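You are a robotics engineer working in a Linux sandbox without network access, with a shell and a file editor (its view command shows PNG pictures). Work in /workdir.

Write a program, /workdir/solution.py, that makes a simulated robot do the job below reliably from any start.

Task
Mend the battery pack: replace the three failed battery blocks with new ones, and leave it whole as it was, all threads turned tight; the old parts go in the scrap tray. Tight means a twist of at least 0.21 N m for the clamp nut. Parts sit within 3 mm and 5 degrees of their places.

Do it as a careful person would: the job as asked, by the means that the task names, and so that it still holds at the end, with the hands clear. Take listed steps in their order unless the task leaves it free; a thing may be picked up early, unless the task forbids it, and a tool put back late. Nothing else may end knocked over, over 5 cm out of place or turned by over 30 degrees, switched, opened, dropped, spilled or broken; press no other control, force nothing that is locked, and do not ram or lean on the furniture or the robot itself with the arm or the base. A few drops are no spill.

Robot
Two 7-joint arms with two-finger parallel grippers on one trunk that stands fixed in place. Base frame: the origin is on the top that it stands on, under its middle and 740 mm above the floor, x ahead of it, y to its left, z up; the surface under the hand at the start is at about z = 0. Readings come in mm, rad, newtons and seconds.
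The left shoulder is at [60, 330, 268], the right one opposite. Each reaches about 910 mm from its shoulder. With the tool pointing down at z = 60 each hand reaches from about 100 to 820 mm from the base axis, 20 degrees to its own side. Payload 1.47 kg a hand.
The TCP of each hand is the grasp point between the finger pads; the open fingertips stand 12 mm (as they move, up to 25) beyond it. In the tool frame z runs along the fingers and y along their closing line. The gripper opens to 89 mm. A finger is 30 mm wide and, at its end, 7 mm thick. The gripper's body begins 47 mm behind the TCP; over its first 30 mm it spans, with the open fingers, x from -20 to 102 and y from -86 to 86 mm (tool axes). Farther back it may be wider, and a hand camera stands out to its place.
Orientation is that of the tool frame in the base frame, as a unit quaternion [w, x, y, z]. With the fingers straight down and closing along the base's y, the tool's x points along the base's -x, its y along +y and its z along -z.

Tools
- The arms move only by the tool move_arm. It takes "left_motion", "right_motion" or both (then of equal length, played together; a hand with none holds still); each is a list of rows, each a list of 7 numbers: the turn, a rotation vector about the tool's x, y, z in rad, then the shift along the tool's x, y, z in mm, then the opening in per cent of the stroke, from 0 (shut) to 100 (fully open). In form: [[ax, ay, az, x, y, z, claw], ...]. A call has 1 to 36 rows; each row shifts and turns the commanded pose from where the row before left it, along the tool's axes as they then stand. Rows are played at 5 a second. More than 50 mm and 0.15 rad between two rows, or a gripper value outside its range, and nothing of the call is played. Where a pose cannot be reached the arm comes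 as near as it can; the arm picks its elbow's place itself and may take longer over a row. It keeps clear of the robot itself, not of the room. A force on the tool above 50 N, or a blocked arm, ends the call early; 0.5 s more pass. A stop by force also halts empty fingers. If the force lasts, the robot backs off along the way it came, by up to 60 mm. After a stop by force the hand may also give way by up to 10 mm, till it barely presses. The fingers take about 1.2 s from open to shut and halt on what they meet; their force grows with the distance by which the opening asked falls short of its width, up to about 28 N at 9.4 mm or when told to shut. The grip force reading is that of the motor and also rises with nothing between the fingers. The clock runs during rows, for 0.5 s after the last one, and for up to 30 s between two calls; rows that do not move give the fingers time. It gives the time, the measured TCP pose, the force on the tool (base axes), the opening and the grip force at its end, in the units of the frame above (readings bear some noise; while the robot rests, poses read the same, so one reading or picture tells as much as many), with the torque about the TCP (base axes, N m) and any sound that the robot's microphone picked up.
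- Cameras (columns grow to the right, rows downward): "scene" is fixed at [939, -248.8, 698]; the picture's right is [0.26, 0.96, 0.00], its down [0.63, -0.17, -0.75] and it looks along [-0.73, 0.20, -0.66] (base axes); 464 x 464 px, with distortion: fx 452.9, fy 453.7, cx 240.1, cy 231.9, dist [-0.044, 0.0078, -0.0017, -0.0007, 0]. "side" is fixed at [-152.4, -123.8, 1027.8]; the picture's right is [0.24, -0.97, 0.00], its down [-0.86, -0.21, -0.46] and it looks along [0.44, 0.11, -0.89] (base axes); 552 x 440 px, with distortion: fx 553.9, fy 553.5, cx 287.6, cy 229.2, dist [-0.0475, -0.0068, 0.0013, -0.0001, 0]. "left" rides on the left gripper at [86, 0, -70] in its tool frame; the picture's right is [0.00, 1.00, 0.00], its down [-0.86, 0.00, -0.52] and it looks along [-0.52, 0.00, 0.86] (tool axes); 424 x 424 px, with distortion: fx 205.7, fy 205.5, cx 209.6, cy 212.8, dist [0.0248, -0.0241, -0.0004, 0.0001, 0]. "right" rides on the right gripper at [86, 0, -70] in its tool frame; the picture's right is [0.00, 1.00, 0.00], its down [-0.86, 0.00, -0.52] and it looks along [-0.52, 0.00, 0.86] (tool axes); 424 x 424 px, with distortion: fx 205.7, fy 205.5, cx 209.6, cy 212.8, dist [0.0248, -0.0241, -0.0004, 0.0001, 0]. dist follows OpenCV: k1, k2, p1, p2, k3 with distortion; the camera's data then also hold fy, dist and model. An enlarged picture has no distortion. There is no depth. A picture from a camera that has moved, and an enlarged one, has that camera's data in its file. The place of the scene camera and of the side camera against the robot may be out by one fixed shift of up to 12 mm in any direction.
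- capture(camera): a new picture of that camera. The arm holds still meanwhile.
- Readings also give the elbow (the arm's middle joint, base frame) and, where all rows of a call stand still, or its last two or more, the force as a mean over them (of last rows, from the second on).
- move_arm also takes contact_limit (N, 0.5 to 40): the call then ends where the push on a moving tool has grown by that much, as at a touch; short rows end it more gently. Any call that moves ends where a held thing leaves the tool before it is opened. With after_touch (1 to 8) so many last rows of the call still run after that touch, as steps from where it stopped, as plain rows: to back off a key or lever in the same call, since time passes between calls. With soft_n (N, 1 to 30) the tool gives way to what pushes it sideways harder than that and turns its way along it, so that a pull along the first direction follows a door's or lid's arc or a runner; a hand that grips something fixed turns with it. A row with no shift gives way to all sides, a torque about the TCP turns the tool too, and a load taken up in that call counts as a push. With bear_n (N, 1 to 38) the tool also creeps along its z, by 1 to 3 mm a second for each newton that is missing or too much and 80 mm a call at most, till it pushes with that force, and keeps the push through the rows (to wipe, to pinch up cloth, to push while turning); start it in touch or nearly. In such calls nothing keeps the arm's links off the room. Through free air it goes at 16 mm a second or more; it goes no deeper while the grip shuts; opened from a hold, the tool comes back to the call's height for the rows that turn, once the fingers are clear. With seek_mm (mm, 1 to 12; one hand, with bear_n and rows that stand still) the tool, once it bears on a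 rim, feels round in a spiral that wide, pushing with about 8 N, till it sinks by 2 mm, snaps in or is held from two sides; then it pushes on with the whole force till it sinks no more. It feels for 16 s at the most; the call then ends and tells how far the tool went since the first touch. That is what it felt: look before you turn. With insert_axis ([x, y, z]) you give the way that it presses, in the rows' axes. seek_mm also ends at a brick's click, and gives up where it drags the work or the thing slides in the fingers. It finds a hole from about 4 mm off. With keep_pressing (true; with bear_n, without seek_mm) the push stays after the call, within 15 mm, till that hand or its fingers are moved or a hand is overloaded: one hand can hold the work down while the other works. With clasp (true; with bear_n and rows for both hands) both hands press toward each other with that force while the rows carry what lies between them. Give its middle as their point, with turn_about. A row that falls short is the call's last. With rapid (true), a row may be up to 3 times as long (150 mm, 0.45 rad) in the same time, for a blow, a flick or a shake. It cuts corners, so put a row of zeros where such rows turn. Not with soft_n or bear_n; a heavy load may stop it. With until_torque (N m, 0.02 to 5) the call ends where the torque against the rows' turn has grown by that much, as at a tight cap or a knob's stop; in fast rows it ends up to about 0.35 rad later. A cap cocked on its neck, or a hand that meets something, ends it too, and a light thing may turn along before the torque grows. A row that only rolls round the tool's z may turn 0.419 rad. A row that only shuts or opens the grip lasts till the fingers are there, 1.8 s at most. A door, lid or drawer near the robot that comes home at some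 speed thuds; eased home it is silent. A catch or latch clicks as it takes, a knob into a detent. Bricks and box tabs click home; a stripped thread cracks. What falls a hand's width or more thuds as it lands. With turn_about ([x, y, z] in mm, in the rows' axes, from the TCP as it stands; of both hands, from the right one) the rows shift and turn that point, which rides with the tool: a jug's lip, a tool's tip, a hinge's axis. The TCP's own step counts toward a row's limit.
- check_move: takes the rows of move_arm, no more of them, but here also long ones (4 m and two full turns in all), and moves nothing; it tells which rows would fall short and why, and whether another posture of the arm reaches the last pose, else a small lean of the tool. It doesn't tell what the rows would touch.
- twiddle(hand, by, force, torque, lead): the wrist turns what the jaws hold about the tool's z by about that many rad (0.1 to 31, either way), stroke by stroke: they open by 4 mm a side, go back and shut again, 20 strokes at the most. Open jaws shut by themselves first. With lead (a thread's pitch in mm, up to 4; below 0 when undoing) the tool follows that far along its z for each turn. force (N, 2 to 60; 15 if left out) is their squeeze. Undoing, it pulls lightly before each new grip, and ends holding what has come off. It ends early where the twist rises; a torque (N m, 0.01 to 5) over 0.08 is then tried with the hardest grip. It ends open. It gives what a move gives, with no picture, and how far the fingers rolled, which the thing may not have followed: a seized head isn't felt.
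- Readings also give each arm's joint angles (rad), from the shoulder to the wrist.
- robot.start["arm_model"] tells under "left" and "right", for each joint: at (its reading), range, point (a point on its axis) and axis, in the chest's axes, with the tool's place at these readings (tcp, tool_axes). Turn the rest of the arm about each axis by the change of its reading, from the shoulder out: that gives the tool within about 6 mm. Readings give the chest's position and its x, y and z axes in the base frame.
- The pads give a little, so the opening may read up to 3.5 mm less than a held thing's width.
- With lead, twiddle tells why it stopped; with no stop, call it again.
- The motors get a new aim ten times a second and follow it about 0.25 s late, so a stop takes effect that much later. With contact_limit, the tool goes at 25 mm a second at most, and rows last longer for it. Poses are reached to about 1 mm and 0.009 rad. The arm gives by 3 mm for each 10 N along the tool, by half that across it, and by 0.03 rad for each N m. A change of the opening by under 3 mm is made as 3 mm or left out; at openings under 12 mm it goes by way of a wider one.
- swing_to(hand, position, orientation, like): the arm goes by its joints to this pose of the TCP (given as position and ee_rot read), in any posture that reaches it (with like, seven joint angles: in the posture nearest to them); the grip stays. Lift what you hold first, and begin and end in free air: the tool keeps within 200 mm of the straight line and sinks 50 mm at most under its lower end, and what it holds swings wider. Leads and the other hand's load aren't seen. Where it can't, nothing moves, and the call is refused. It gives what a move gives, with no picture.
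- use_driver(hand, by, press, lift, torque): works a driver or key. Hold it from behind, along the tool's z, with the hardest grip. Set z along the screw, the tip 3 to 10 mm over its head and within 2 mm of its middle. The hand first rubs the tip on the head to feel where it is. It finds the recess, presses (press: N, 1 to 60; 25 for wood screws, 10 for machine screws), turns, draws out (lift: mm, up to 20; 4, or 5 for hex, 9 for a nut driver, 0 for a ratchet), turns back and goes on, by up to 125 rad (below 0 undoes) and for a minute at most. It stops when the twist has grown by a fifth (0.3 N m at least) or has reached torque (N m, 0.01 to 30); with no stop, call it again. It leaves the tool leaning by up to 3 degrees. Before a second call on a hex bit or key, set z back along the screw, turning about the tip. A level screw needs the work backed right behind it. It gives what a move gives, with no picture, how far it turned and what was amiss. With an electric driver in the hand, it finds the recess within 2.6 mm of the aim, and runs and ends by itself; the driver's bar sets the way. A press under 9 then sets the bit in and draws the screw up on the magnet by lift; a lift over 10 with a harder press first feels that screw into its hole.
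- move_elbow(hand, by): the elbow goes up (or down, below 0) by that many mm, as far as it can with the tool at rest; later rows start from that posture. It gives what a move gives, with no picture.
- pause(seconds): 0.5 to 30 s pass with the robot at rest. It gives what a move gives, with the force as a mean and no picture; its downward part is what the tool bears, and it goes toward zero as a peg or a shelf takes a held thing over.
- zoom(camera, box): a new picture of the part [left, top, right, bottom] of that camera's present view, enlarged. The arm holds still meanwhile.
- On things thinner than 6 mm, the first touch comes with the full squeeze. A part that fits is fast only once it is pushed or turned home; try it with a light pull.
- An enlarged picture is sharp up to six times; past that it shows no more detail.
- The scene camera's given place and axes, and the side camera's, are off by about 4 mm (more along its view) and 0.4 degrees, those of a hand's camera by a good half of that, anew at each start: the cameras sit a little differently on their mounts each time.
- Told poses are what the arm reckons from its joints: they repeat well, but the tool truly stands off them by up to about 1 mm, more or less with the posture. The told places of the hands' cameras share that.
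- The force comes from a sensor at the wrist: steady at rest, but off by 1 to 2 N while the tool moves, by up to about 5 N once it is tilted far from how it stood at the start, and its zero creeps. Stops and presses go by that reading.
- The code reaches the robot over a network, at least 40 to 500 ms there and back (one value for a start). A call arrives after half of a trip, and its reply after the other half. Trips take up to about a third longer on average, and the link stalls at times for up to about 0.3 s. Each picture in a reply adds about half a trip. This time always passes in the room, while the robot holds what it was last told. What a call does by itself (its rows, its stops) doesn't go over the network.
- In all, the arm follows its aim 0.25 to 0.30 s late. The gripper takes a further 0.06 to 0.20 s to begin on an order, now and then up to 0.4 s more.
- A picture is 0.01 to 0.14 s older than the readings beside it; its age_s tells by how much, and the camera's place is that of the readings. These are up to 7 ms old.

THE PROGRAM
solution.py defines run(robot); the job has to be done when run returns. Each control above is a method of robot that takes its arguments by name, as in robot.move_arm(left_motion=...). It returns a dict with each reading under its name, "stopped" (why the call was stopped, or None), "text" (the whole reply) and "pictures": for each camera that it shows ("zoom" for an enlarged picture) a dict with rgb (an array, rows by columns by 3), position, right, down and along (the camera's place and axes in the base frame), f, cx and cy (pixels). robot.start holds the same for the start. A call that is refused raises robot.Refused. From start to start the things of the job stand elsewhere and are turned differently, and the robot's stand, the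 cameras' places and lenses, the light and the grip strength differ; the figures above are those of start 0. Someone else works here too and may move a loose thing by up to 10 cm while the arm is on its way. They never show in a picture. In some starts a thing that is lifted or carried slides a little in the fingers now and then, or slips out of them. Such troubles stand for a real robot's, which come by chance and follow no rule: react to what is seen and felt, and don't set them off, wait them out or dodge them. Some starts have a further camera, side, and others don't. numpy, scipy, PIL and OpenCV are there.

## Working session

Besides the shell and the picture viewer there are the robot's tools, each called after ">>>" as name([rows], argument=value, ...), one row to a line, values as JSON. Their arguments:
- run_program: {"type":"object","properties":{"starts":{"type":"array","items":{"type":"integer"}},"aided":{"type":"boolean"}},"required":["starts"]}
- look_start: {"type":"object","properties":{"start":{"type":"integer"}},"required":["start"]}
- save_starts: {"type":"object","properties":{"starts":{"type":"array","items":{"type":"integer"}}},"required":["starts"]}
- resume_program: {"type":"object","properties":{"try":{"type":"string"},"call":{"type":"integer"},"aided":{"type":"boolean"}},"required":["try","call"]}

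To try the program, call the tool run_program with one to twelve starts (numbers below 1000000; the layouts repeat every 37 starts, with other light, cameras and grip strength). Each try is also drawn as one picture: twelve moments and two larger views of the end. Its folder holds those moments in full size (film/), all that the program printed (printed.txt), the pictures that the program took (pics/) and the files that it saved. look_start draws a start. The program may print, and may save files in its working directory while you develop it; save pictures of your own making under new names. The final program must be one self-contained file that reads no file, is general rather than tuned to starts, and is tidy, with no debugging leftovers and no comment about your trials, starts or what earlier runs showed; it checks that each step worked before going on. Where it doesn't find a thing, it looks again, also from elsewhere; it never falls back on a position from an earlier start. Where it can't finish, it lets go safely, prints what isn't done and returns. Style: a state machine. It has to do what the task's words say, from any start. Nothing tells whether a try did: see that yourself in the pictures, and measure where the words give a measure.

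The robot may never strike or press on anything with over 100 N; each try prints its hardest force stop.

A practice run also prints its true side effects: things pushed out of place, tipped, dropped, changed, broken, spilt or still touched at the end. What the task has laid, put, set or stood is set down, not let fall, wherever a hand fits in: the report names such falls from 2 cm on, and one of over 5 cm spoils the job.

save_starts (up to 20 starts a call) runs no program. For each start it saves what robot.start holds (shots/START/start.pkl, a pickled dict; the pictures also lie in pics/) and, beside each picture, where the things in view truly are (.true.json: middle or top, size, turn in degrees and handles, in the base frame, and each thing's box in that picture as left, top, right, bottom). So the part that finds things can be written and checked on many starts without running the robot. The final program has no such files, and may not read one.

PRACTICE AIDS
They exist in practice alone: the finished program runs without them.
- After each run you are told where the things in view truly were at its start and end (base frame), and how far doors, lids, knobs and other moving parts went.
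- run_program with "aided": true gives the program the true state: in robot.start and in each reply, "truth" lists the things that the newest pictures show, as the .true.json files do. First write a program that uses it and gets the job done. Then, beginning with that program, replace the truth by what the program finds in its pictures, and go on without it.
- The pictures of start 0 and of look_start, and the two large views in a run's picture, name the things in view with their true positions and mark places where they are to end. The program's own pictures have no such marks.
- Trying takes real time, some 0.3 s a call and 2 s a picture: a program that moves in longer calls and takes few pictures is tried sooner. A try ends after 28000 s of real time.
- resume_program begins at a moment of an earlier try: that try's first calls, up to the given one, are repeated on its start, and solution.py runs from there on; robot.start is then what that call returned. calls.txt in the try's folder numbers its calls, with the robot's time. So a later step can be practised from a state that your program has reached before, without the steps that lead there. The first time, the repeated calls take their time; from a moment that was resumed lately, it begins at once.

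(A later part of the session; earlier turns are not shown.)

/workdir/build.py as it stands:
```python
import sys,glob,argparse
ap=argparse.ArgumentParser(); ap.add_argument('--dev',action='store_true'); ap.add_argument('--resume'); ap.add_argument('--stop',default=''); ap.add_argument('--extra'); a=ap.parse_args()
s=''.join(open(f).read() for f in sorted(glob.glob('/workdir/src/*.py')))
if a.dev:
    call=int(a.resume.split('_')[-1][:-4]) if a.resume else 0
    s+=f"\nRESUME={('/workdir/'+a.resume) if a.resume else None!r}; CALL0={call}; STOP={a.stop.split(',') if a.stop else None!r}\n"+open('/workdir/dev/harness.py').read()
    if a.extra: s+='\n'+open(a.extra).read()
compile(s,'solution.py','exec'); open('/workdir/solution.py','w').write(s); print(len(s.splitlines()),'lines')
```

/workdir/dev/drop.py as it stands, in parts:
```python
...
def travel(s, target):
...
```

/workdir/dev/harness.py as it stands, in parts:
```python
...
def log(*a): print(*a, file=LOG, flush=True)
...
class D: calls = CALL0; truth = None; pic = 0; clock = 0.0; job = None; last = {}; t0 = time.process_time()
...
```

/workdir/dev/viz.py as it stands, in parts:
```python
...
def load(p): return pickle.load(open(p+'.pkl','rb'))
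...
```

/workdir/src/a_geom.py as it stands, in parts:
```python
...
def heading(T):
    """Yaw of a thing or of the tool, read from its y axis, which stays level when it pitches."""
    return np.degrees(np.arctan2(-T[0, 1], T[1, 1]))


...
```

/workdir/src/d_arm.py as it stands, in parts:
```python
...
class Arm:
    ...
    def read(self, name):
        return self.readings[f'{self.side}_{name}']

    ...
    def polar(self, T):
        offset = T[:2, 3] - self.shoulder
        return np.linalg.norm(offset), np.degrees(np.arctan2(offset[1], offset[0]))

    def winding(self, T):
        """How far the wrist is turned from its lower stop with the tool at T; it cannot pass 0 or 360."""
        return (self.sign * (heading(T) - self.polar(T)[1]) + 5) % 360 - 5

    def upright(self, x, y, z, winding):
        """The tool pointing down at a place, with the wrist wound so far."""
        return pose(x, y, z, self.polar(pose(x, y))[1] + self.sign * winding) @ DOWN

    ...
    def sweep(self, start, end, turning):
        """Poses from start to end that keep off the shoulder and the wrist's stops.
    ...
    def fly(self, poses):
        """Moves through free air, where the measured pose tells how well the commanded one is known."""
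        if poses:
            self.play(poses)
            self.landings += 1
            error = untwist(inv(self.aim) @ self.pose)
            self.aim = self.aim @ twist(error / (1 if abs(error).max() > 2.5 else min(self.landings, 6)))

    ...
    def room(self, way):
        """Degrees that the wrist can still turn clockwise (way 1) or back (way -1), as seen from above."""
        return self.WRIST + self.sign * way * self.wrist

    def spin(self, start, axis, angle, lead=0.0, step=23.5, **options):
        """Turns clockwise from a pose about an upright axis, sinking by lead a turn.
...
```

View /workdir/runs/026_start39/film.png

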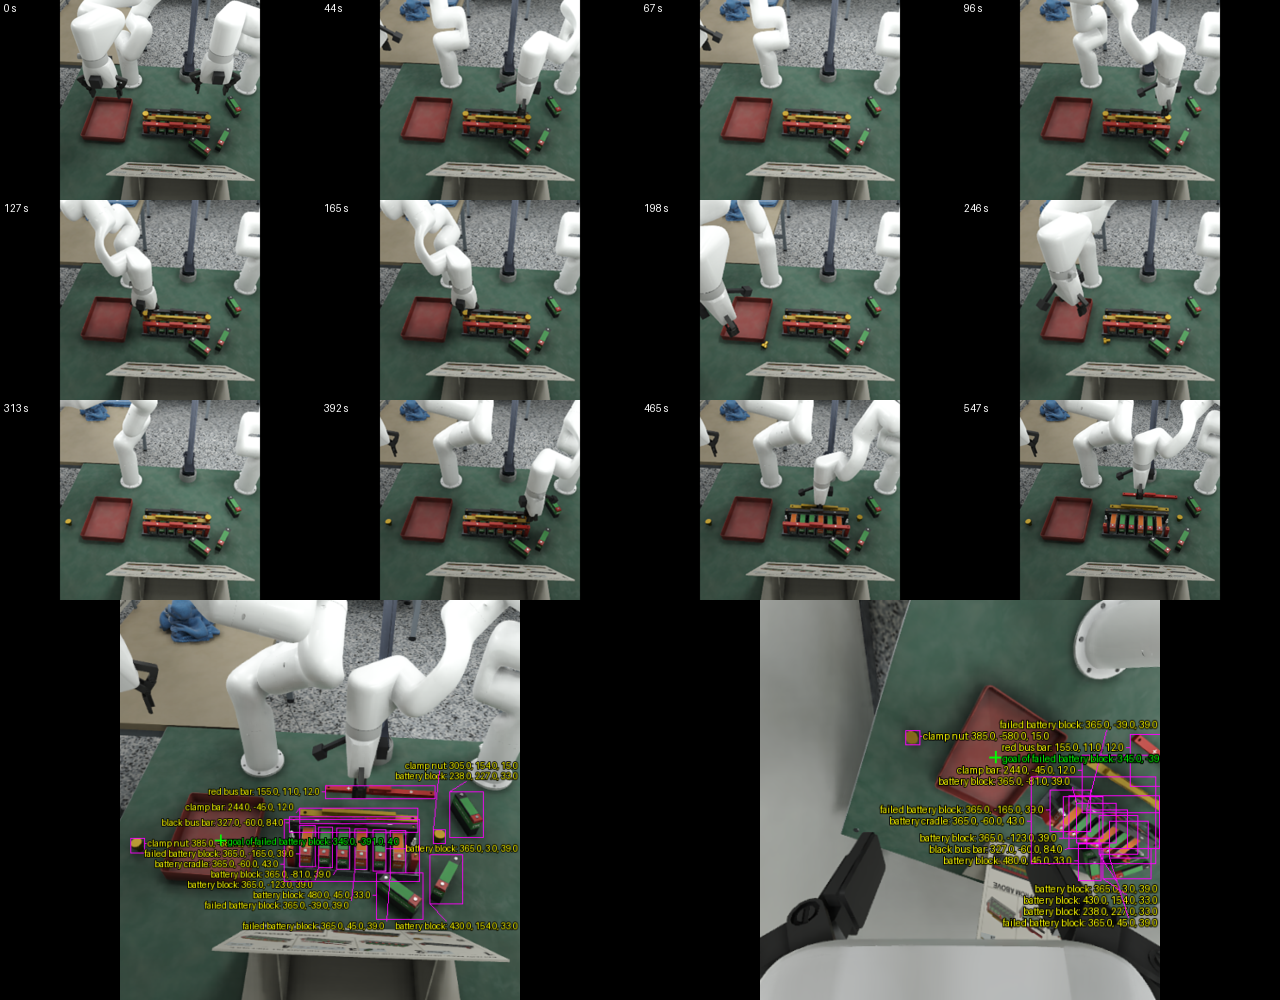

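View /workdir/runs/026_start47/film.png

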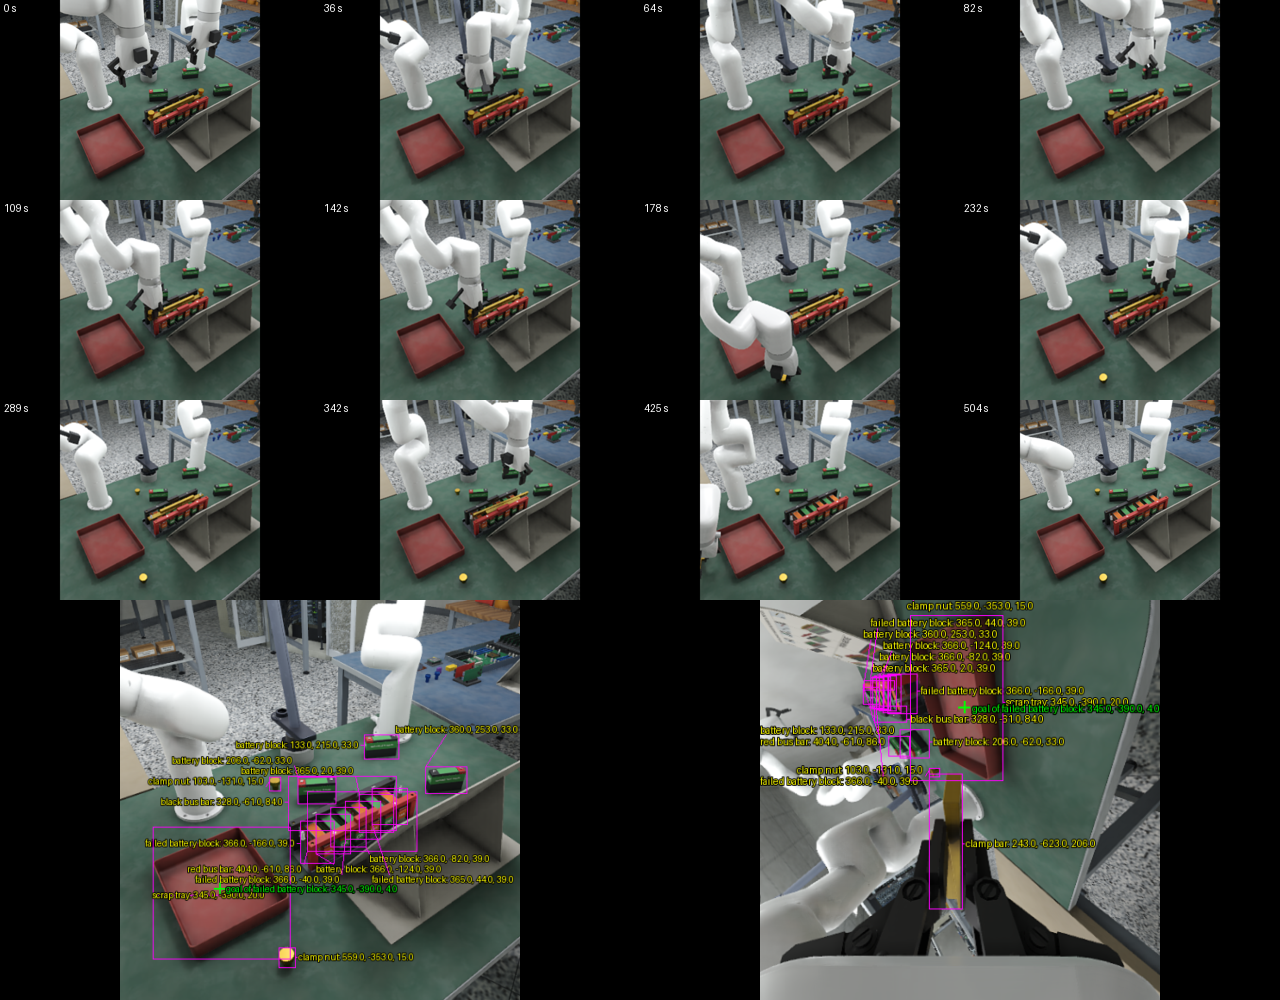

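```bash
cd /workdir && grep -n '' runs/026_start47/log.txt | sed -n '168,245p' | cut -c1-330
```

```text
168:162 315.6 l travel/fly n14  p[208.8, 74.8, 300.1] y-106.6 j117 F[ 0.2 -0.2  0.1] T-0.01 w88.9
169:165 318.9 l travel/fly n12  p[209.5, 75.1, 299.9] y163.6 j39 F[-0.2 -0.3 -0.4] T-0.01 w88.9
170:168 322.2 l travel/fly n12  p[208.9, 74.9, 300.7] y73.2 j-41 F[-0.1 -0.6 -0.2] T0.0 w88.9
171:171 325.6 l travel/fly n13  p[209.0, 75.7, 299.7] y-16.7 j-119 F[ 0.  -0.7 -0.4] T-0.01 w88.9
172:   LIKE search/seen_at v[29, 30, 31, 32] CLAMP_BAR at[373.74 -37.15  83.5 ] tilt109 match0.97 gain0.89 err[-4.26 -0.15  6.5 ] dyaw3.4 tilt104
173:   LIKE search/check_others v[29, 30, 31, 32] NEW_BLOCK at[135. 215.  33.] tilt0 match0.68 gain-0.15 err[2. 0. 0.] dyaw-2.6 tilt0
174:   LIKE search/check_others v[29, 30, 31, 32] NEW_BLOCK at[357.5 252.5  33. ] tilt0 match0.64 gain-0.20 err[-2.5 -0.5 -0. ] dyaw-3.6 tilt0
175:   LIKE search/check_others v[29, 30, 31, 32] NEW_BLOCK at[202.5 -65.   33. ] tilt0 match0.60 gain-0.24 err[-3.5 -3.   0. ] dyaw0.4 tilt0
176:   LIKE search/check_others v[29, 30, 31, 32] NUT at[ 559.77 -352.34   15.  ] tilt0 match0.88 gain-0.05 err[0.77 0.66 0.  ] dyaw0.0 tilt0
177:   LIKE search/check_others v[29, 30, 31, 32] NUT at[ 103.83 -130.17   15.  ] tilt0 match0.90 gain-0.06 err[0.83 0.83 0.  ] dyaw0.0 tilt0
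178:173 330.9 l travel/fly n17  p[331.7, 498.6, 380.5] y92.1 j-79 F[-0.3 -0.5 -0.4] T-0.01 w88.9
179:175 334.7 r travel/fly n15  p[374.3, -86.7, 209.0] y84.8 j131 F[0.2 0.  0.5] T-0.01 w88.9
180:178 338.2 r travel/fly n13  p[423.0, -37.0, 208.9] y176.0 j43 F[ 0.  -0.3 -0.2] T0.0 w88.9
181:181 341.9 r travel/fly n14  p[373.4, 12.7, 209.0] y-85.3 j-47 F[ 0.1 -0.2 -0.1] T-0.01 w88.9
182:184 345.3 r travel/fly n13  p[323.7, -37.2, 209.9] y5.0 j-138 F[ 0.  -0.2  0. ] T-0.01 w88.9
183:   LIKE search/seen_at v[33, 34, 35, 36] CLAMP_BAR at[378.55 -37.24  77.75] tilt109 match0.97 gain0.93 err[ 0.55 -0.24  0.75] dyaw0.2 tilt104
184:   FIT run/search v33 CLAMP_BAR q0.34 d[ 0.02 -1.7   0.04 -1.89 -0.02  0.11] err[ 0.15 -0.21 -0.49] dyaw-0.1 tilt104  
185:   SETTLE clamp bar astray [367.24 -36.79  81.74 -91.8 ] tilt 109 err[ 0.55 -0.24  0.75] dyaw0.2 tilt104
186:=== clear_away clamp bar call 185 t 345
187:   CPU 2.7
188:   GRIP right clamp bar astray cost41 width8.0 open14.0 steps0.5 tool[ 374.11 -157.25  102.83  -92.29] lean24 wind121
189:187 352.0 r travel/fly n16  p[382.5, -157.6, 125.2] y-92.5 j-83 F[-0.1  0.2  0.8] T-0.01 w14.3
190:   LIKE close_in/sight v[37] CLAMP_BAR at[378.55 -37.24  77.75] tilt109 match1.00 gain0.98 err[ 0.55 -0.24  0.75] dyaw0.2 tilt104
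191:189 353.2 r close_in/advance n2 [4] p[385.0, -157.2, 132.9] y-92.4 j-82 F[-0.2  0.3  0.3] T-0.01 w14.3
192:   LIKE close_in/sight v[38] CLAMP_BAR at[378.55 -37.24  77.75] tilt109 match1.00 gain0.99 err[ 0.55 -0.24  0.75] dyaw0.2 tilt104
193:191 355.5 r close_in/advance n4 [4] p[374.0, -156.7, 102.9] y-92.5 j-84 F[-0.3  0.2  0.2] T-0.01 w14.3
194:   LIKE close_in/sight v[39] CLAMP_BAR at[378.55 -37.24  77.75] tilt109 match0.99 gain0.96 err[ 0.55 -0.24  0.75] dyaw0.2 tilt104
195:193 356.9 r squeeze/set_fingers n1  p[374.1, -156.8, 103.8] y-91.9 j-84 F[-0.9  0.2  1.4] T0.21 w8.4
196:194 359.7 r pick/feel n7 [18] p[386.1, -153.4, 149.0] y-92.2 j-80 F[-9.6  7.6 -3.7] T0.14 w8.8 heard: pop
197:=== put_aside clamp bar call 194 t 360
198:195 check right hand would fall short: row 18, 19, 20, 21, 22, 23, 24, 25, 26 (row 18: the arm is stretched; short by 35.0 mm and 0.262 rad; another posture of the arm reaches the last pose)
199:196 check right hand would fall short: row 17, 18, 19, 20, 21, 22, 23, 24, 25 (row 17: the arm is stretched; short by 27.0 mm and 0.209 rad; another posture of the arm reaches the last pose)
200:197 check right hand would fall short: row 19, 20, 21, 22 (row 19: the arm is stretched; short by 11.0 mm and 0.192 rad; another posture of the arm reaches the last pose)
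201:199 373.9 r travel/fly n36  p[307.2, -685.4, 213.4] y15.4 j107 F[-0.7  0.7 -1.2] T-0.02 w8.0
202:200 376.0 r travel/fly n7  p[302.4, -716.1, 111.6] y-14.9 j120 F[-1.1  0.6 -1.5] T-0.13 w8.0
203:   BRING_OVER [ 218.   -567.45    5.71  165.  ] tilt 40
204:201 376.8 r advance/fly n1  p[302.3, -716.2, 111.9] y-15.2 j120 F[-1.6  0.4 -1.7] T-0.19 w8.0
205:202 382.3 r set_down/advance n18 [4] p[325.6, -631.8, 39.7] y-16.3 j120 F[-1.5  1.1 -0.4] T-0.12 w8.0 stopped in row 16 (right hand): touch
206:203 384.3 r advance/feel n4 [9] p[329.6, -614.5, 25.9] y-16.8 j120 F[-1.1  0.7  1.1] T-0.14 w8.0 stopped in row 4 (right hand): touch
207:204 385.1 r set_down/let_go n1  p[330.1, -614.5, 32.0] y-15.3 j120 F[-1.   0.3 -0.9] T-0.11 w8.0
208:205 386.3 r let_go/set_fingers n1  p[330.0, -614.4, 32.0] y-14.8 j119 F[-1.1  0.4 -0.6] T-0.16 w19.6
209:206 389.1 r rise/fly n11  p[303.6, -708.8, 113.5] y-14.8 j119 F[-1.3  0.8 -0.5] T-0.14 w19.6
210:=== search clamp bar call 206 t 389
211:208 392.3 r travel/fly n12  p[219.8, -561.6, 300.0] y-8.0 j130 F[ 0.  -0.3  0. ] T-0.01 w88.9
212:211 395.6 r travel/fly n12  p[220.3, -560.8, 300.0] y81.9 j52 F[ 0.2 -0.1 -0.3] T-0.01 w88.9
213:214 398.9 r travel/fly n12  p[219.7, -561.6, 300.1] y171.7 j-25 F[ 0.2 -0.1 -0.2] T0.0 w88.9
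214:217 402.1 r travel/fly n12  p[219.6, -561.5, 300.5] y-98.2 j-98 F[ 0.4 -0.2 -0.2] T-0.01 w88.9
215:   LIKE search/seen_at v[40, 41, 42, 43] CLAMP_BAR at[ 226.63 -541.67   10.04] tilt119 match0.98 gain0.95 err[0.63 0.33 1.04] dyaw0.3 tilt104
216:   LIKE search/check_others v[40, 41, 42, 43] NEW_BLOCK at[135. 215.  33.] tilt0 match0.45 gain-0.30 err[2. 0. 0.] dyaw-2.6 tilt0
217:   LIKE search/check_others v[40, 41, 42, 43] NEW_BLOCK at[202.5 -65.   33. ] tilt0 match0.51 gain-0.31 err[-3.5 -3.   0. ] dyaw0.4 tilt0
218:   LIKE search/check_others v[40, 41, 42, 43] NUT at[ 103.83 -130.17   15.  ] tilt0 match0.78 gain-0.10 err[0.83 0.83 0.  ] dyaw0.0 tilt0
219:220 404.5 r travel/fly n5  p[256.3, -516.0, 210.7] y-86.2 j-100 F[ 0.2 -0.3 -0.1] T0.0 w88.9
220:223 407.9 r travel/fly n13  p[276.6, -546.3, 210.9] y-178.1 j-25 F[-0.3  0.  -0.3] T-0.01 w88.9
221:226 411.6 r travel/fly n14  p[222.5, -592.3, 210.2] y78.7 j56 F[ 0.2 -0.1 -0.2] T-0.01 w88.9
222:229 414.8 r travel/fly n11  p[218.1, -549.3, 210.0] y-7.3 j136 F[0.2 0.  0. ] T-0.01 w88.9
223:   LIKE search/seen_at v[44, 45, 46, 47] CLAMP_BAR at[ 226.33 -542.04    9.09] tilt111 match0.99 gain0.99 err[ 0.33 -0.04  0.09] dyaw0.5 tilt104
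224:   FIT run/search v44 CLAMP_BAR q0.22 d[-1.5   1.59  0.27  1.09 -0.34  0.59] err[-1.21  0.25 -1.28] dyaw-1.2 tilt104  
225:   SETTLE clamp bar astray [ 222.65 -552.62   13.39  161.52] tilt 111 err[ 0.33 -0.04  0.09] dyaw0.5 tilt104
226:=== clear_away clamp bar call 230 t 415
227:   GRIP right clamp bar astray cost54 width8.0 open28.0 steps0.5 tool[ 342.22 -578.96   39.73  160.82] lean25 wind158
228:232 421.9 r travel/fly n25  p[352.2, -550.7, 118.7] y161.0 j13 F[0.4 0.  0.4] T-0.03 w28.0
229:   LIKE close_in/sight v[48] CLAMP_BAR at[ 226.33 -542.04    9.09] tilt111 match1.00 gain0.99 err[ 0.33 -0.04  0.09] dyaw0.5 tilt104
230:234 424.7 r close_in/advance n7 [4] p[346.1, -568.6, 69.7] y161.0 j14 F[0.4 0.1 0.1] T-0.03 w28.0
231:   LIKE close_in/sight v[49] CLAMP_BAR at[ 226.33 -542.04    9.09] tilt111 match1.00 gain0.99 err[ 0.33 -0.04  0.09] dyaw0.5 tilt104
232:236 426.6 r close_in/advance n4 [4] p[342.0, -579.5, 40.3] y161.0 j14 F[ 0.6 -0.1  0.4] T-0.04 w28.0
233:   LIKE close_in/sight v[50] CLAMP_BAR at[ 226.33 -542.04    9.09] tilt111 match0.99 gain0.97 err[ 0.33 -0.04  0.09] dyaw0.5 tilt104
234:238 428.1 r squeeze/set_fingers n1  p[342.2, -579.1, 40.7] y161.0 j14 F[ 0.5 -0.2  0.9] T0.01 w8.4
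235:239 432.8 r pick/feel n13 [18] p[354.7, -544.2, 135.9] y160.8 j13 F[ 0.7  0.2 -0.5] T-0.03 w8.4
236:=== put_aside clamp bar call 239 t 433
237:240 check right hand would fall short: row 9, 10 (row 9: the arm is stretched; short by 12.0 mm and 0.07 rad; another posture of the arm reaches the last pose)
238:241 check right hand would fall short: row 9 (row 9: the arm is stretched; short by 23.0 mm and 0.122 rad; another posture of the arm reaches the last pose)
239:242 check right hand would fall short: row 9, 10 (row 9: the arm is stretched; short by 19.0 mm and 0.105 rad; another posture of the arm reaches the last pose)
240:244 437.0 r travel/fly n10  p[372.3, -706.5, 142.0] y164.6 j-57 F[-0.8  0.4 -1.3] T-0.09 w8.0 the right wrist leant on something, up to 62 N hardest press of base, trunk or arm so far: 57 N stopped in row 10 (right hand): the arm was blocked (hand on something outside); the commanded pose is now the measured one
241:!!! TROUBLE put_aside the right arm did not get there
242:=== recover  call 244 t 437
243:245 437.8 r recover/set_fingers n1  p[372.3, -706.6, 141.9] y164.5 j-57 F[-0.8  0.3 -1.4] T-0.09 w8.0 hardest press of base, trunk or arm so far: 57 N
244:=== put_aside clamp bar call 245 t 438
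245:246 check right hand would fall short: row 2, 3, 4 (row 2: the arm is stretched; short by 3.0 mm and 0.0 rad; another posture of the arm reaches the last pose)
```

```bash
cd /workdir && cat dev/base.py; cat > dev/post.py <<'EOF'
import sys,glob,re,pickle,numpy as np
np.set_printoptions(precision=0,suppress=True,linewidth=200)
class Any:
    def __init__(s,*a,**k): pass
    def __new__(c,*a,**k): return object.__new__(c)
class U(pickle.Unpickler):
    def persistent_load(s,k): return type(k,(Any,),{}) if k in('Job','Arm','Part','Bench','View','Grip') else k
    def find_class(s,m,n):
        try: return super().find_class(m,n)
        except Exception: return Any
for r in sys.argv[1:]:
    print(r)
    fs=sorted(glob.glob(f'runs/{r}/state_*.pkl'),key=lambda f:int(re.findall(r'(\d+)\.pkl',f)[0]))
    for f in fs[:45]:
        j=U(open(f,'rb')).load(); rd=max((a.readings for a in j.arms),key=lambda r:r['clock'])
        print(f.split('_')[-1][:-4].rjust(4),*[f"{s[0]} p{np.array(rd[s+'_position'])} j{np.degrees(rd[s+'_joint angles'])} e{np.array(rd[s+'_elbow'])} |" for s in('left','right')])
EOF
python dev/post.py 026_start39 | head -16; grep -h CHART runs/02*/log.txt | cut -c1-150
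```

```text
import numpy as np, cv2, pickle, time
from scipy.spatial.transform import Rotation as Rot
np.set_printoptions(precision=2,suppress=True)
LOG=open('log.txt','w')
def log(*a,**k): print(*a,file=LOG,flush=True)
def qrot(q): return Rot.from_quat([q[1],q[2],q[3],q[0]]).as_matrix()
def rv2m(v): return Rot.from_rotvec(v).as_matrix()
def m2rv(R): return Rot.from_matrix(R).as_rotvec()
def down(yaw=0.0, pitch=0.0):
    return Rot.from_euler('z',yaw,degrees=True).as_matrix() @ np.diag([-1.,1,-1]) @ Rot.from_euler('y',pitch,degrees=True).as_matrix()
def yaw_of(R): return np.degrees(np.arctan2(-R[0,1],R[1,1]))
class A:
    def __init__(s,b,h):
        s.b=b; s.h=h; s.sync(); s.claw=0 if b.last[h+'_gripper_force']>5 else min(100,max(0,b.last[h+'_width']/0.888))
    def g(s,k): return s.b.last[s.h+'_'+k]
    def meas(s): return np.array(s.g('position'),float), qrot(s.g('ee_rot'))
    def sync(s): s.p,s.R=s.meas()
    def yaw(s):
        y=yaw_of(s.R); c=135 if s.h=='left' else -135
        return (y-c+180)%360-180+c
    def play(s,rows,tag='',**kw):
        rows=[[float(x) for x in r] if len(r)==7 else [float(x) for x in r]+[float(s.claw)] for r in rows]
        for i in range(0,len(rows),36):
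            ch=rows[i:i+36]
            r=s.b.r.move_arm(**{s.h+'_motion':ch},**kw); s.b.last.update(r)
            for w in ch:
                s.p=s.p+s.R@np.array(w[3:6]); s.R=s.R@rv2m(w[:3])
            s.claw=ch[-1][6]
            s.log(r,tag+(str(kw) if kw else ''))
            if r['stopped'] or 'bear_n' in kw or 'soft_n' in kw: s.sync(); break
        return r
    def log(s,r,tag):
        p,R=s.meas()
        ex=[l for l in r['text'].split('\n') if not l.startswith(('left_','right_','chest','clock')) and 'joints allow' not in l]
        log(f"{r['clock']:.1f} {s.h[0]} {tag} p{p} yaw{yaw_of(R):.1f} dp{p-s.p} dr{1000*m2rv(s.R.T@R)} F{r.get(s.h+'_mean force',s.g('ft_force'))} T{s.g('ft_torque')} w{s.g('width')} g{s.g('gripper_force')}",ex or '',flush=True)
    def go(s,p=None,yaw=None,pitch=0,step=45,claw=None,hold=0,**kw):
        p=s.p if p is None else np.array(p,float)
        y0=s.yaw(); yaw=y0 if yaw is None else yaw
        E=m2rv(down(y0).T@s.R); E1=np.array([0,np.radians(pitch),0])
        if claw is not None: s.claw=claw
        n=int(max(1,np.ceil(np.linalg.norm(p-s.p)/step),np.ceil((abs(np.radians(yaw-y0))+np.linalg.norm(E-E1))/0.145)))
        rows=[];pc,Rc=s.p,s.R
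        for i in range(1,n+1):
            t=i/n; pn=s.p+(p-s.p)*t; Rn=down(y0+(yaw-y0)*t)@rv2m(E+(E1-E)*t)
            rows.append([*m2rv(Rc.T@Rn),*(Rc.T@(pn-pc))]); pc,Rc=pn,Rn
        return s.play(rows+[[0]*6]*hold,'go',**kw)
    def grip(s,mm,hold=1):
        s.claw=min(100,mm/0.888); r=s.play([[0]*6]*hold,'grip'); s.sync(); return r
    def rest(s): return s.play([[0]*6]*3,'rest')
class B:
    def __init__(s, robot):
        s.r=robot; s.last=dict(robot.start); s.L=A(s,'left'); s.R=A(s,'right')
    def save(s,pic,name):
        cv2.imwrite(name+'.png',pic['rgb'][:,:,::-1]); d=dict(pic); d['last']={k:v for k,v in s.last.items() if k.startswith(('left_','right_'))}; d['truth']=getattr(s,'truth',None); pickle.dump(d,open(name+'.pkl','wb'))
    def cap(s,c,name=None):
        r=s.r.capture(camera=c); p=r['pictures'][c]; s.truth=r.get('truth')
        if name: s.save(p,name)
        return p
    def zoom(s,c,box,name=None):
        r=s.r.zoom(camera=c,box=[int(b) for b in box]); p=r['pictures']['zoom']; s.truth=r.get('truth')
        if name: s.save(p,name)
        return p
    def zat(s,c,P,half,name,pic=None):
        pic=pic or s.cap(c)
        d=np.array(P,float)-pic['position']; z=d@pic['along']
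        u=pic['cx']+pic['f']*(d@pic['right'])/z; v=pic['cy']+pic['f']*(d@pic['down'])/z
        H,W=pic['rgb'].shape[:2]
        u=np.clip(u,half,W-half); v=np.clip(v,half,H-half)
        return s.zoom(c,[u-half,v-half,u+half,v+half],name)
    def tr(s,c='scene',names=None):
        s.cap(c)
        for t in s.truth:
            if names is None or any(n in t['name'] for n in names): log('   T',t['name'],t.get('centre'),t.get('yaw'),t.get('tilt'),t.get('foot_top_z'))
026_start39
   0 l p[388.  56. 302.] j[  32.  -10.    7.  116.    1.   74. -141.] e[ 56. 325. 566.] | r p[ 425. -322.  293.] j[-59. -36.  47. 127.  25.  81. 157.] e[  20. -190.  527.] |
   5 l p[240. 200. 380.] j[  33.  -48.    2.  130.    1.   98. -146.] e[-94. 427. 503.] | r p[ 241. -200.  380.] j[  51.  -49.   -8.  130.   -6.   98. -135.] e[ -51. -480.  500.] |
  24 l p[ 362. -163.  140.] j[ 47.  26.  14.  98.  -8.  57. 135.] e[170. 195. 509.] | r p[ 329. -500.  380.] j[ 16. -37. -32. 118. -19.  95. -99.] e[ -69. -397.  528.] |
  43 l p[330. 499. 380.] j[  5. -34. -25. 119. -14.  92. 135.] e[-63. 363. 537.] | r p[ 364. -160.  140.] j[ 36. -16.  -7. 149.  -3.  47. 132.] e[  38. -355.  564.] |
  45 l p[330. 499. 380.] j[  5. -34. -25. 119. -14.  92. 135.] e[-63. 363. 537.] | r p[365. -58. 259.] j[ 43. -13.  -1. 125.  -1.  68. 131.] e[  51. -340.  565.] |
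  85 l p[330. 499. 380.] j[  5. -34. -25. 119. -13.  92. 135.] e[-62. 362. 537.] | r p[ 365. -200.  151.] j[  76.  -33.  -51.  150.  -31.   56. -124.] e[  67. -468.  532.] |
  88 l p[330. 499. 380.] j[  5. -34. -25. 119. -13.  92. 135.] e[-62. 362. 537.] | r p[ 560. -350.  127.] j[ 121.  -25. -118.  118.  -28.   53. -103.] e[ 175. -432.  523.] |
  89 l p[330. 499. 380.] j[  5. -34. -25. 119. -13.  92. 135.] e[-62. 362. 537.] | r p[ 560. -350.  127.] j[ 121.  -25. -118.  118.  -28.   53. -103.] e[ 175. -432.  523.] |
 113 l p[330. 499. 380.] j[  5. -34. -25. 119. -13.  92. 135.] e[-62. 362. 537.] | r p[ 438. -253.  210.] j[ 150.   19. -141.  135.   14.   61. -149.] e[  26. -272.  558.] |
 116 l p[330. 499. 380.] j[  5. -34. -25. 119. -13.  92. 135.] e[-63. 362. 537.] | r p[ 481. -274.   96.] j[ 131.  -11. -120.  133.  -24.   47.  -40.] e[ 148. -362.  550.] |
 140 l p[330. 499. 380.] j[  5. -34. -25. 119. -13.  92. 135.] e[-62. 362. 537.] | r p[ 405. -168.  210.] j[ 155.   23. -134.  136.   19.   62. -153.] e[   1. -261.  552.] |
 149 l p[330. 499. 380.] j[  5. -34. -25. 119. -13.  92. 135.] e[-62. 362. 538.] | r p[ 458. -209.  124.] j[ 81.  46. -91. 129.  72.  92.  34.] e[ 146. -130.  471.] |
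 155 l p[330. 499. 380.] j[  5. -34. -25. 119. -13.  92. 135.] e[-62. 362. 538.] | r p[ 384. -559.  110.] j[ 87.  93. -77. 152.  71.  39.  40.] e[128. -42. 240.] |
 179 l p[330. 499. 380.] j[  5. -34. -25. 119. -13.  92. 135.] e[-62. 362. 538.] | r p[ 335. -586.  210.] j[  49.   65. -115.  132.   55.   90.   87.] e[ 264. -168.  412.] |
 222 l p[364.  80. 147.] j[ 27.  -8.  12. 140.   3.  48. 143.] e[ 63. 316. 565.] | r p[ 330. -500.  380.] j[  61.   59. -137.  115.   39.  111.   74.] e[ 202. -143.  451.] |
   CHART top [  40. -555.  695.  645.] leaflet [array([ 576.58,  -19.4 , -109.76,   -8.  ])]
   CHART top [  40. -645.  695.  540.] leaflet [array([ 575.6 ,   11.93, -109.76,    5.  ])]
   CHART top [  40. -610.  695.  590.] leaflet [array([ 517.98,  -11.62, -109.76,    1.  ])]
   CHART top [  40. -610.  695.  585.] leaflet [array([ 601.12,   18.39, -109.76,    1.  ])]
   CHART top [  40. -560.  695.  645.] leaflet [array([ 551.07,  105.18, -109.76,    3.  ])]
   CHART top [  40. -560.  695.  645.] leaflet [array([ 553.87,  -59.29, -109.76,   -2.  ])]
   CHART top [  40. -645.  695.  540.] leaflet [array([ 606.28,  -58.3 , -109.76,    2.  ])]
   CHART top [  40. -645.  695.  535.] leaflet [array([ 509.58,   34.34, -109.76,    5.  ])]
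```

```bash
cd /workdir && python - <<'EOF'
import pickle,numpy as np,glob
np.set_printoptions(precision=3,suppress=True,linewidth=200)
s=pickle.load(open('shots/0/start.pkl','rb'))
for side in('left','right'):
    m=s['arm_model'][side]
    for k,v in m.items(): print(side,k,np.array(v).tolist())
print(sorted(glob.glob('shots/*')))
print([k for k in s])
EOF
ls runs | tail -22
```

```text
left at [1.06151, -0.39741, -0.38834, 2.06787, -0.14172, 1.44758, -2.4274]
left range [[-3.05433, 3.05433], [-2.02458, 2.05949], [-3.05433, 3.05433], [-0.05236, 3.15905], [-3.05433, 3.05433], [-1.65806, 3.10669], [-3.05433, 3.05433]]
left point [[60.0, 330.0, 0.0], [60.0, 330.0, 0.0], [4.7, 429.0, 270.2], [43.9, 399.6, 289.0], [314.3, 178.0, 322.3], [314.3, 178.0, 322.3], [370.9, 127.6, 225.1]]
left axis [[0.0, 0.0, -1.0], [0.8731, 0.4875, 0.0], [0.1887, -0.3379, -0.9221], [0.6379, 0.7561, -0.1466], [-0.7463, 0.6538, 0.1248], [0.6583, 0.7527, -0.0064], [0.0058, 0.0035, 1.0]]
left slides [False, False, False, False, False, False, False]
left tcp [370.0, 127.1, 75.3]
left tool_axes [[-1.0, 0.0044, 0.0057], [0.0044, 1.0, -0.0035], [-0.0058, -0.0035, -1.0]]
right at [1.05872, -0.46688, -0.40247, 2.15199, -0.17925, 1.42838, -2.4185]
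right range [[-3.05433, 3.05433], [-2.02458, 2.05949], [-3.05433, 3.05433], [-0.05236, 3.15905], [-3.05433, 3.05433], [-1.65806, 3.10669], [-3.05433, 3.05433]]
right point [[60.0, -330.0, 0.0], [60.0, -330.0, 0.0], [-4.6, -445.0, 261.7], [34.4, -417.4, 283.4], [306.3, -196.7, 309.5], [306.3, -196.7, 309.5], [363.2, -146.7, 212.4]]
right axis [[0.0, 0.0, 1.0], [-0.8717, 0.4901, 0.0], [-0.2206, -0.3923, 0.893], [-0.6306, 0.7558, 0.1763], [0.7431, 0.6535, -0.1441], [-0.6605, 0.7509, -0.0002], [-0.0015, -0.0016, -1.0]]
right slides [False, False, False, False, False, False, False]
right tcp [363.0, -146.9, 62.6]
right tool_axes [[-1.0, 0.0017, 0.0015], [0.0017, 1.0, -0.0016], [-0.0015, -0.0016, -1.0]]
['shots/0', 'shots/1', 'shots/10', 'shots/11', 'shots/12', 'shots/13', 'shots/14', 'shots/15', 'shots/16', 'shots/17', 'shots/18', 'shots/19', 'shots/2', 'shots/3', 'shots/4', 'shots/5', 'shots/6', 'shots/7', 'shots/8', 'shots/9']
['stopped', 'text', 'clock', 'left_position', 'left_ee_rot', 'left_ft_force', 'left_ft_torque', 'left_width', 'left_gripper_force', 'left_joint angles', 'left_elbow', 'right_position', 'right_ee_rot', 'right_ft_force', 'right_ft_torque', 'right_width', 'right_gripper_force', 'right_joint angles', 'right_elbow', 'chest position', 'chest axes', 'pictures', 'arm_model']
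012_start44
012_start45
012_start46
013_start0
014_start0
014_start3
015_start0
015_start3
016_start3
017_start3
018_start3
019_start3
020_start3
021_start1
022_start1
023_start4
024_start0
024_start3
025_start12
025_start5
026_start39
026_start47
```

```bash
cd /workdir && grep -h -A0 'GRIP.*bar astray\|SETTLE.*bar\|BRING_OVER.*tilt [1-9]' runs/0[12][0-9]_*/log.txt | cut -c1-170 | tail -50; grep -l 'GRIP.*bar astray' runs/*/log.txt
```

```text
   SETTLE clamp bar astray [363.45  40.76  77.87 -89.98] tilt 9 err[-0.28  1.19  0.73] dyaw-1.0 tilt10
--
   GRIP right clamp bar astray cost0 width12.0 open18 steps0 tool[358.4   39.11 112.46 -89.98] lean9 wind141
--
   SETTLE black bus bar table [ 338.73 -511.79    0.      3.29] tilt 4 err[-0.3   1.02 -1.09] dyaw0.3 tilt0
--
   BRING_OVER [193.58 201.5   12.6  -60.  ] tilt 90
--
   BRING_OVER [ 480.  -443.    48.1  -90. ] tilt 90
--
   SETTLE red bus bar table [180.09 -55.73   0.    90.02] tilt 4 err[-0.03  0.28 -0.21] dyaw0.0 tilt0
--
   BRING_OVER [457.5  442.01  13.6  120.  ] tilt 90
--
   SETTLE clamp bar astray [367.24 -36.79  81.74 -91.8 ] tilt 109 err[ 0.55 -0.24  0.75] dyaw0.2 tilt104
--
   GRIP right clamp bar astray cost41 width8.0 open14.0 steps0.5 tool[ 374.11 -157.25  102.83  -92.29] lean24 wind121
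--
   BRING_OVER [ 218.   -567.45    5.71  165.  ] tilt 40
--
   SETTLE clamp bar astray [ 222.65 -552.62   13.39  161.52] tilt 111 err[ 0.33 -0.04  0.09] dyaw0.5 tilt104
--
   GRIP right clamp bar astray cost54 width8.0 open28.0 steps0.5 tool[ 342.22 -578.96   39.73  160.82] lean25 wind158
runs/021_start1/log.txt
runs/026_start47/log.txt
```

```bash
cd /workdir && python - <<'EOF'
import cv2,numpy as np
ims=[cv2.resize(cv2.imread(f'shots/{k}/pics/000_scene.png'),(300,300)) if cv2.imread(f'shots/{k}/pics/000_scene.png') is not None else np.zeros((300,300,3),np.uint8) for k in range(20)]
cv2.imwrite('tmp/m.png',np.vstack([np.hstack(ims[i:i+5]) for i in range(0,20,5)]))
EOF
ls shots/0/pics; cat dev/x5.py
```

```text
000_left.json
000_left.png
000_left.true.json
000_right.json
000_right.png
000_right.true.json
000_scene.json
000_scene.png
000_scene.true.json
000_side.json
000_side.png
000_side.true.json
def experiment(job):
    job.survey(None)
    for arm in job.arms: job.calibrate(arm)
    job.read_blocks(None); job.make_room(None)
    # leaflet
    arm = job.arm
    L = job.bench.fixtures[3][1]
    log('leaflet', yawp(L))
    c = apply(L, (-95, 0, 200))
    for dy in (-90, 90):
        tool = pose(c[0] - 230, c[1] + dy, 290, 180) @ DOWN @ pose(pitch=-35)
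        tool = pose(c[0] - 230, c[1] + dy, 290, 0) @ DOWN @ pose(pitch=-25)
        try:
            job.travel(tool); arm.look(None)
            arm.look(apply(L, box((-95, -95), (dy - 110, dy + 110), (80, 330))))
        except Trouble as e: log('leaflet', e)
    for nut, top in zip(job.nuts, (0.5, 9)):
        job.reach_for(nut, [nut.arm], lambda _, grip: 1000 * grip.cost)
        arm, axis = job.arm, nut.pose[:2, 3]
        arm.spin(arm.aim, axis, arm.sign * arm.wrist)
        job.squeeze(nut)
        a = 0
        def step(d):
            nonlocal a
            a += arm.spin(arm.aim, axis, d, THREAD)[0]
            t = arm.read('ft_torque')[2]
            log(f'TQ {a:.1f} {t}'); return t
        for k in range(10): step(-2)
        step(-30)
        step(20)
        for k in range(45):
            if abs(step(2.5)) > top: break
        arm.set_fingers(NUT.width + 12); job.rise()
```

View /workdir/tmp/m.png

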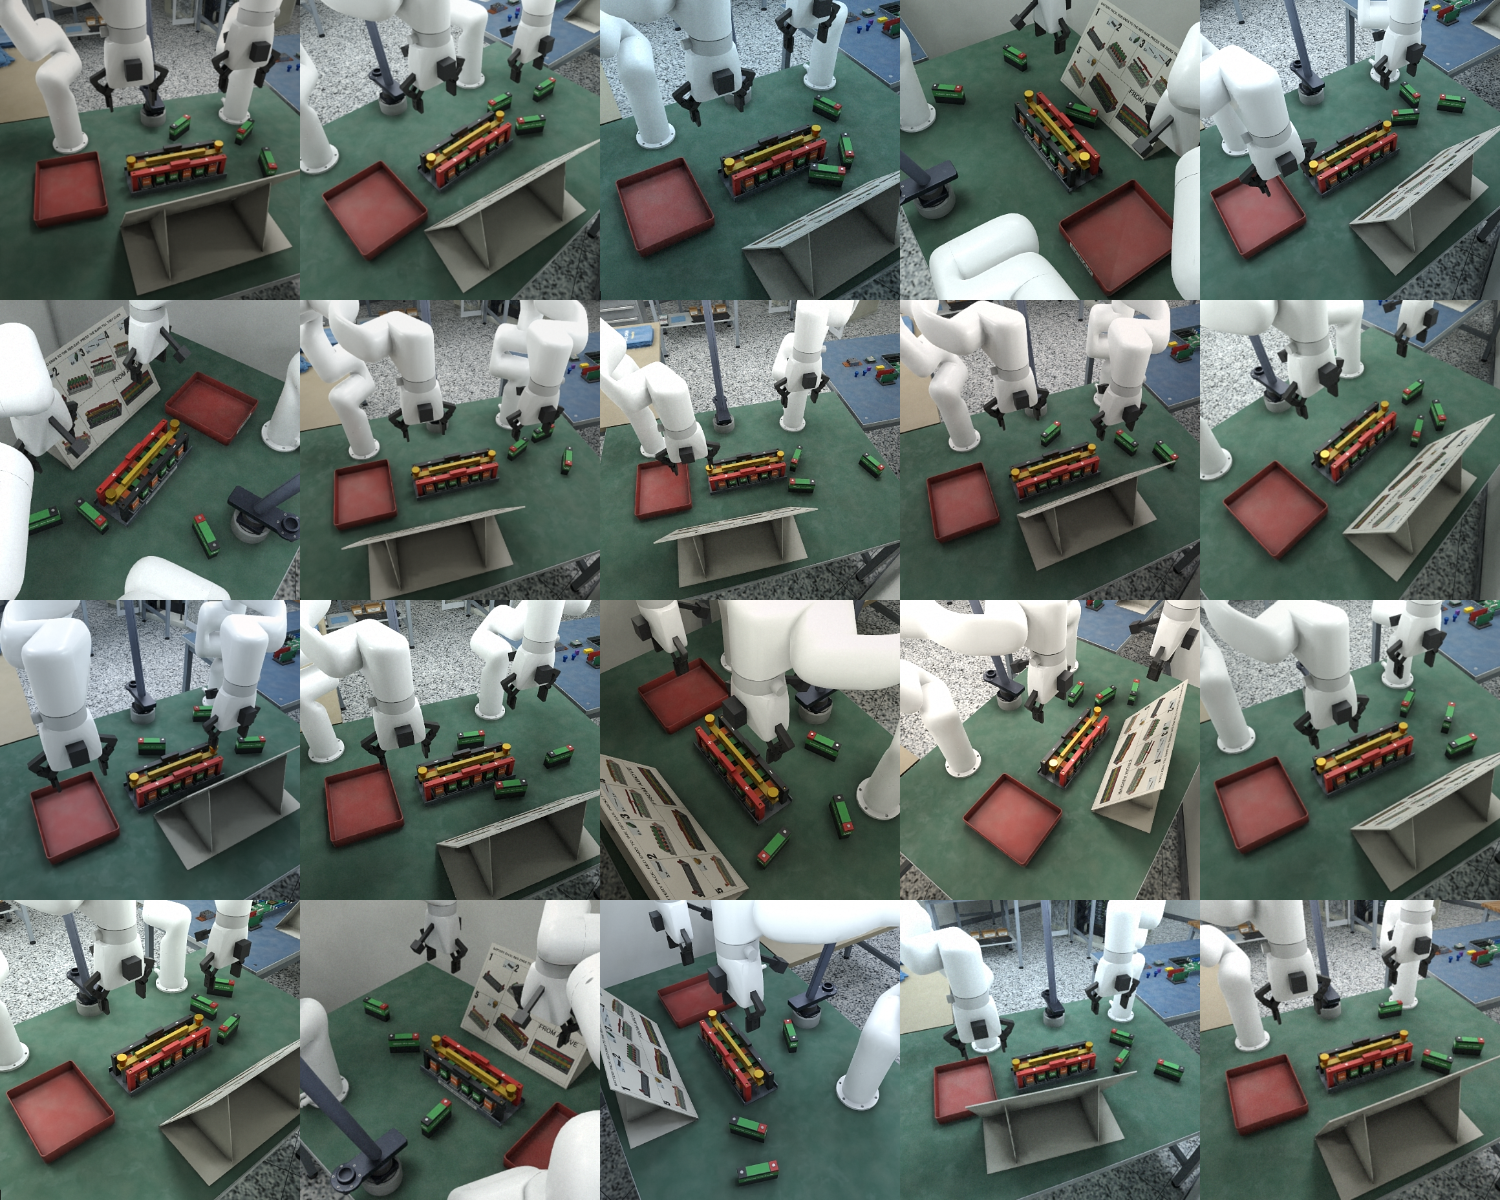

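```bash
cd /workdir && cat > dev/x6.py <<'EOF'
def experiment(job):
    arm = job.arms[1]; job.arm = arm; R = D.robot
    def show(tag, r=None):
        if r is not None: arm.readings = r
        r = arm.readings
        ex = [l[:200] for l in r['text'].split('\n') if not l.startswith(('left_', 'right_', 'chest', 'clock', 'stops so'))]
        log(tag, f"t{r['clock']} p{arm.read('position')} y{heading(arm.pose):.1f} j{np.degrees(arm.read('joint angles')).round()} e{arm.read('elbow')} stopped {r['stopped']}", ex)
    show('start')
    try: show('elbow', R.move_elbow(hand='right', by=300))
    except Exception as e: log('ERR', e)
    try: show('elbow', R.move_elbow(hand='right', by=50))
    except Exception as e: log('ERR', e)
    arm.aim = arm.pose
    job.travel(arm.upright(330, -400, 380, 180)); show('travel')
    try: show('elbow', R.move_elbow(hand='right', by=100))
    except Exception as e: log('ERR', e)
    arm.aim = arm.pose
    def swing(T, like):
        x, y, z, w = Rotation.from_matrix(T[:3, :3]).as_quat()
        try: show('swing', R.swing_to(hand='right', position=T[:3, 3].tolist(), orientation=[w, x, y, z], like=np.radians(like).tolist()))
        except Exception as e: log('ERR', e)
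        arm.aim = arm.pose
    T = arm.aim
    swing(T, [arm.polar(T)[1], -30, 0, 120, 0, 90, arm.winding(T) - 180])
    # drift under wrist strokes, and what move_elbow does about it
    job.travel(arm.upright(365, -200, 190, 180)); show('travel')
    for k in range(6):
        for w in (40, 320):
            arm.fly(arm.sweep(arm.aim, arm.upright(365, -200, 190, w), (0, 1))); show('stroke')
    for by in (100, 100):
        try: show('elbow', R.move_elbow(hand='right', by=by))
        except Exception as e: log('ERR', e)
    arm.aim = arm.pose
    for k in range(6):
        for way in (-1, 1):
            arm.spin(arm.aim, arm.aim[:2, 3], way * arm.room(way)); show('spin')
    for by in (100, 100):
        try: show('elbow', R.move_elbow(hand='right', by=by))
        except Exception as e: log('ERR', e)
    arm.aim = arm.pose
    T = arm.aim
    swing(T, [arm.polar(T)[1], -20, 0, 140, 0, 60, arm.winding(T) - 180])
    job.travel(arm.upright(560, -350, 150, 60)); show('travel')
    show('elbow', R.move_elbow(hand='right', by=100)); arm.aim = arm.pose
    job.travel(arm.upright(300, -250, 150, 300)); show('travel')
    show('elbow', R.move_elbow(hand='right', by=100)); arm.aim = arm.pose
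EOF
python build.py --dev --resume runs/026_start39/state_113.pkl --extra dev/x6.py; sed -n 112,116p runs/026_start39/calls.txt | cut -c1-150
```

```text
1950 lines
112 225.5 s move_arm
113 225.8 s zoom
114 230.2 s check_move
115 233.8 s move_arm
116 234.0 s zoom
```

>>> resume_program(try="026_start39", call=113, aided=true)

```text
start 39: the program ran to its end; ended at 394 s after 39 calls; force stops 0; side effects: none; picture: runs/027_start39/film.png
truly, at the start (base frame, mm): battery block middle [480.0, 45.0, 33.0], turned -38.0 degrees; battery block middle [365.0, 3.0, 39.0], turned -90.0 degrees; battery block middle [430.0, 154.0, 33.0], turned -120.0 degrees; battery block middle [365.0, -81.0, 39.0], turned -90.0 degrees; battery block middle [365.0, -123.0, 39.0], turned -90.0 degrees; battery block middle [238.0, 227.0, 33.0], turned -69.0 degrees; clamp bar middle [365.0, -60.0, 80.0], turned -90.0 degrees; red bus bar middle [403.0, -60.0, 84.0], turned -90.0 degrees; black bus bar middle [327.0, -60.0, 84.0], turned -90.0 degrees; clamp nut middle [365.0, 80.0, 91.0], turned -90.0 degrees; clamp nut middle [365.0, -200.0, 91.0], turned -90.0 degrees; failed battery block middle [365.0, 45.0, 39.0], turned -90.0 degrees; failed battery block middle [365.0, -39.0, 39.0], turned -90.0 degrees; failed battery block middle [365.0, -165.0, 39.0], turned -90.0 degrees; scrap tray top [345.0, -390.0, 4.0], turned -90.0 degrees; scrap tray middle [345.0, -390.0, 20.0], turned -90.0 degrees
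truly, at the end (base frame, mm): battery block middle [480.0, 45.0, 33.0], turned -38.0 degrees; battery block middle [365.0, 3.0, 39.0], turned -90.0 degrees; battery block middle [430.0, 154.0, 33.0], turned -120.0 degrees; battery block middle [365.0, -81.0, 39.0], turned -90.0 degrees; battery block middle [365.0, -123.0, 39.0], turned -90.0 degrees; battery block middle [238.0, 227.0, 33.0], turned -69.0 degrees; clamp bar middle [365.0, -60.0, 80.0], turned -90.0 degrees; red bus bar middle [403.0, -60.0, 84.0], turned -90.0 degrees; black bus bar middle [327.0, -60.0, 84.0], turned -90.0 degrees; clamp nut middle [365.0, 80.0, 91.0], turned -90.0 degrees; clamp nut middle [479.0, -283.0, 14.0], turned -112.0 degrees; failed battery block middle [365.0, 45.0, 39.0], turned -90.0 degrees; failed battery block middle [365.0, -39.0, 39.0], turned -90.0 degrees; failed battery block middle [365.0, -165.0, 39.0], turned -90.0 degrees; scrap tray top [345.0, -391.0, 4.0], turned -90.0 degrees; scrap tray middle [345.0, -391.0, 20.0], turned -90.0 degrees
clock 393 calls 152
```

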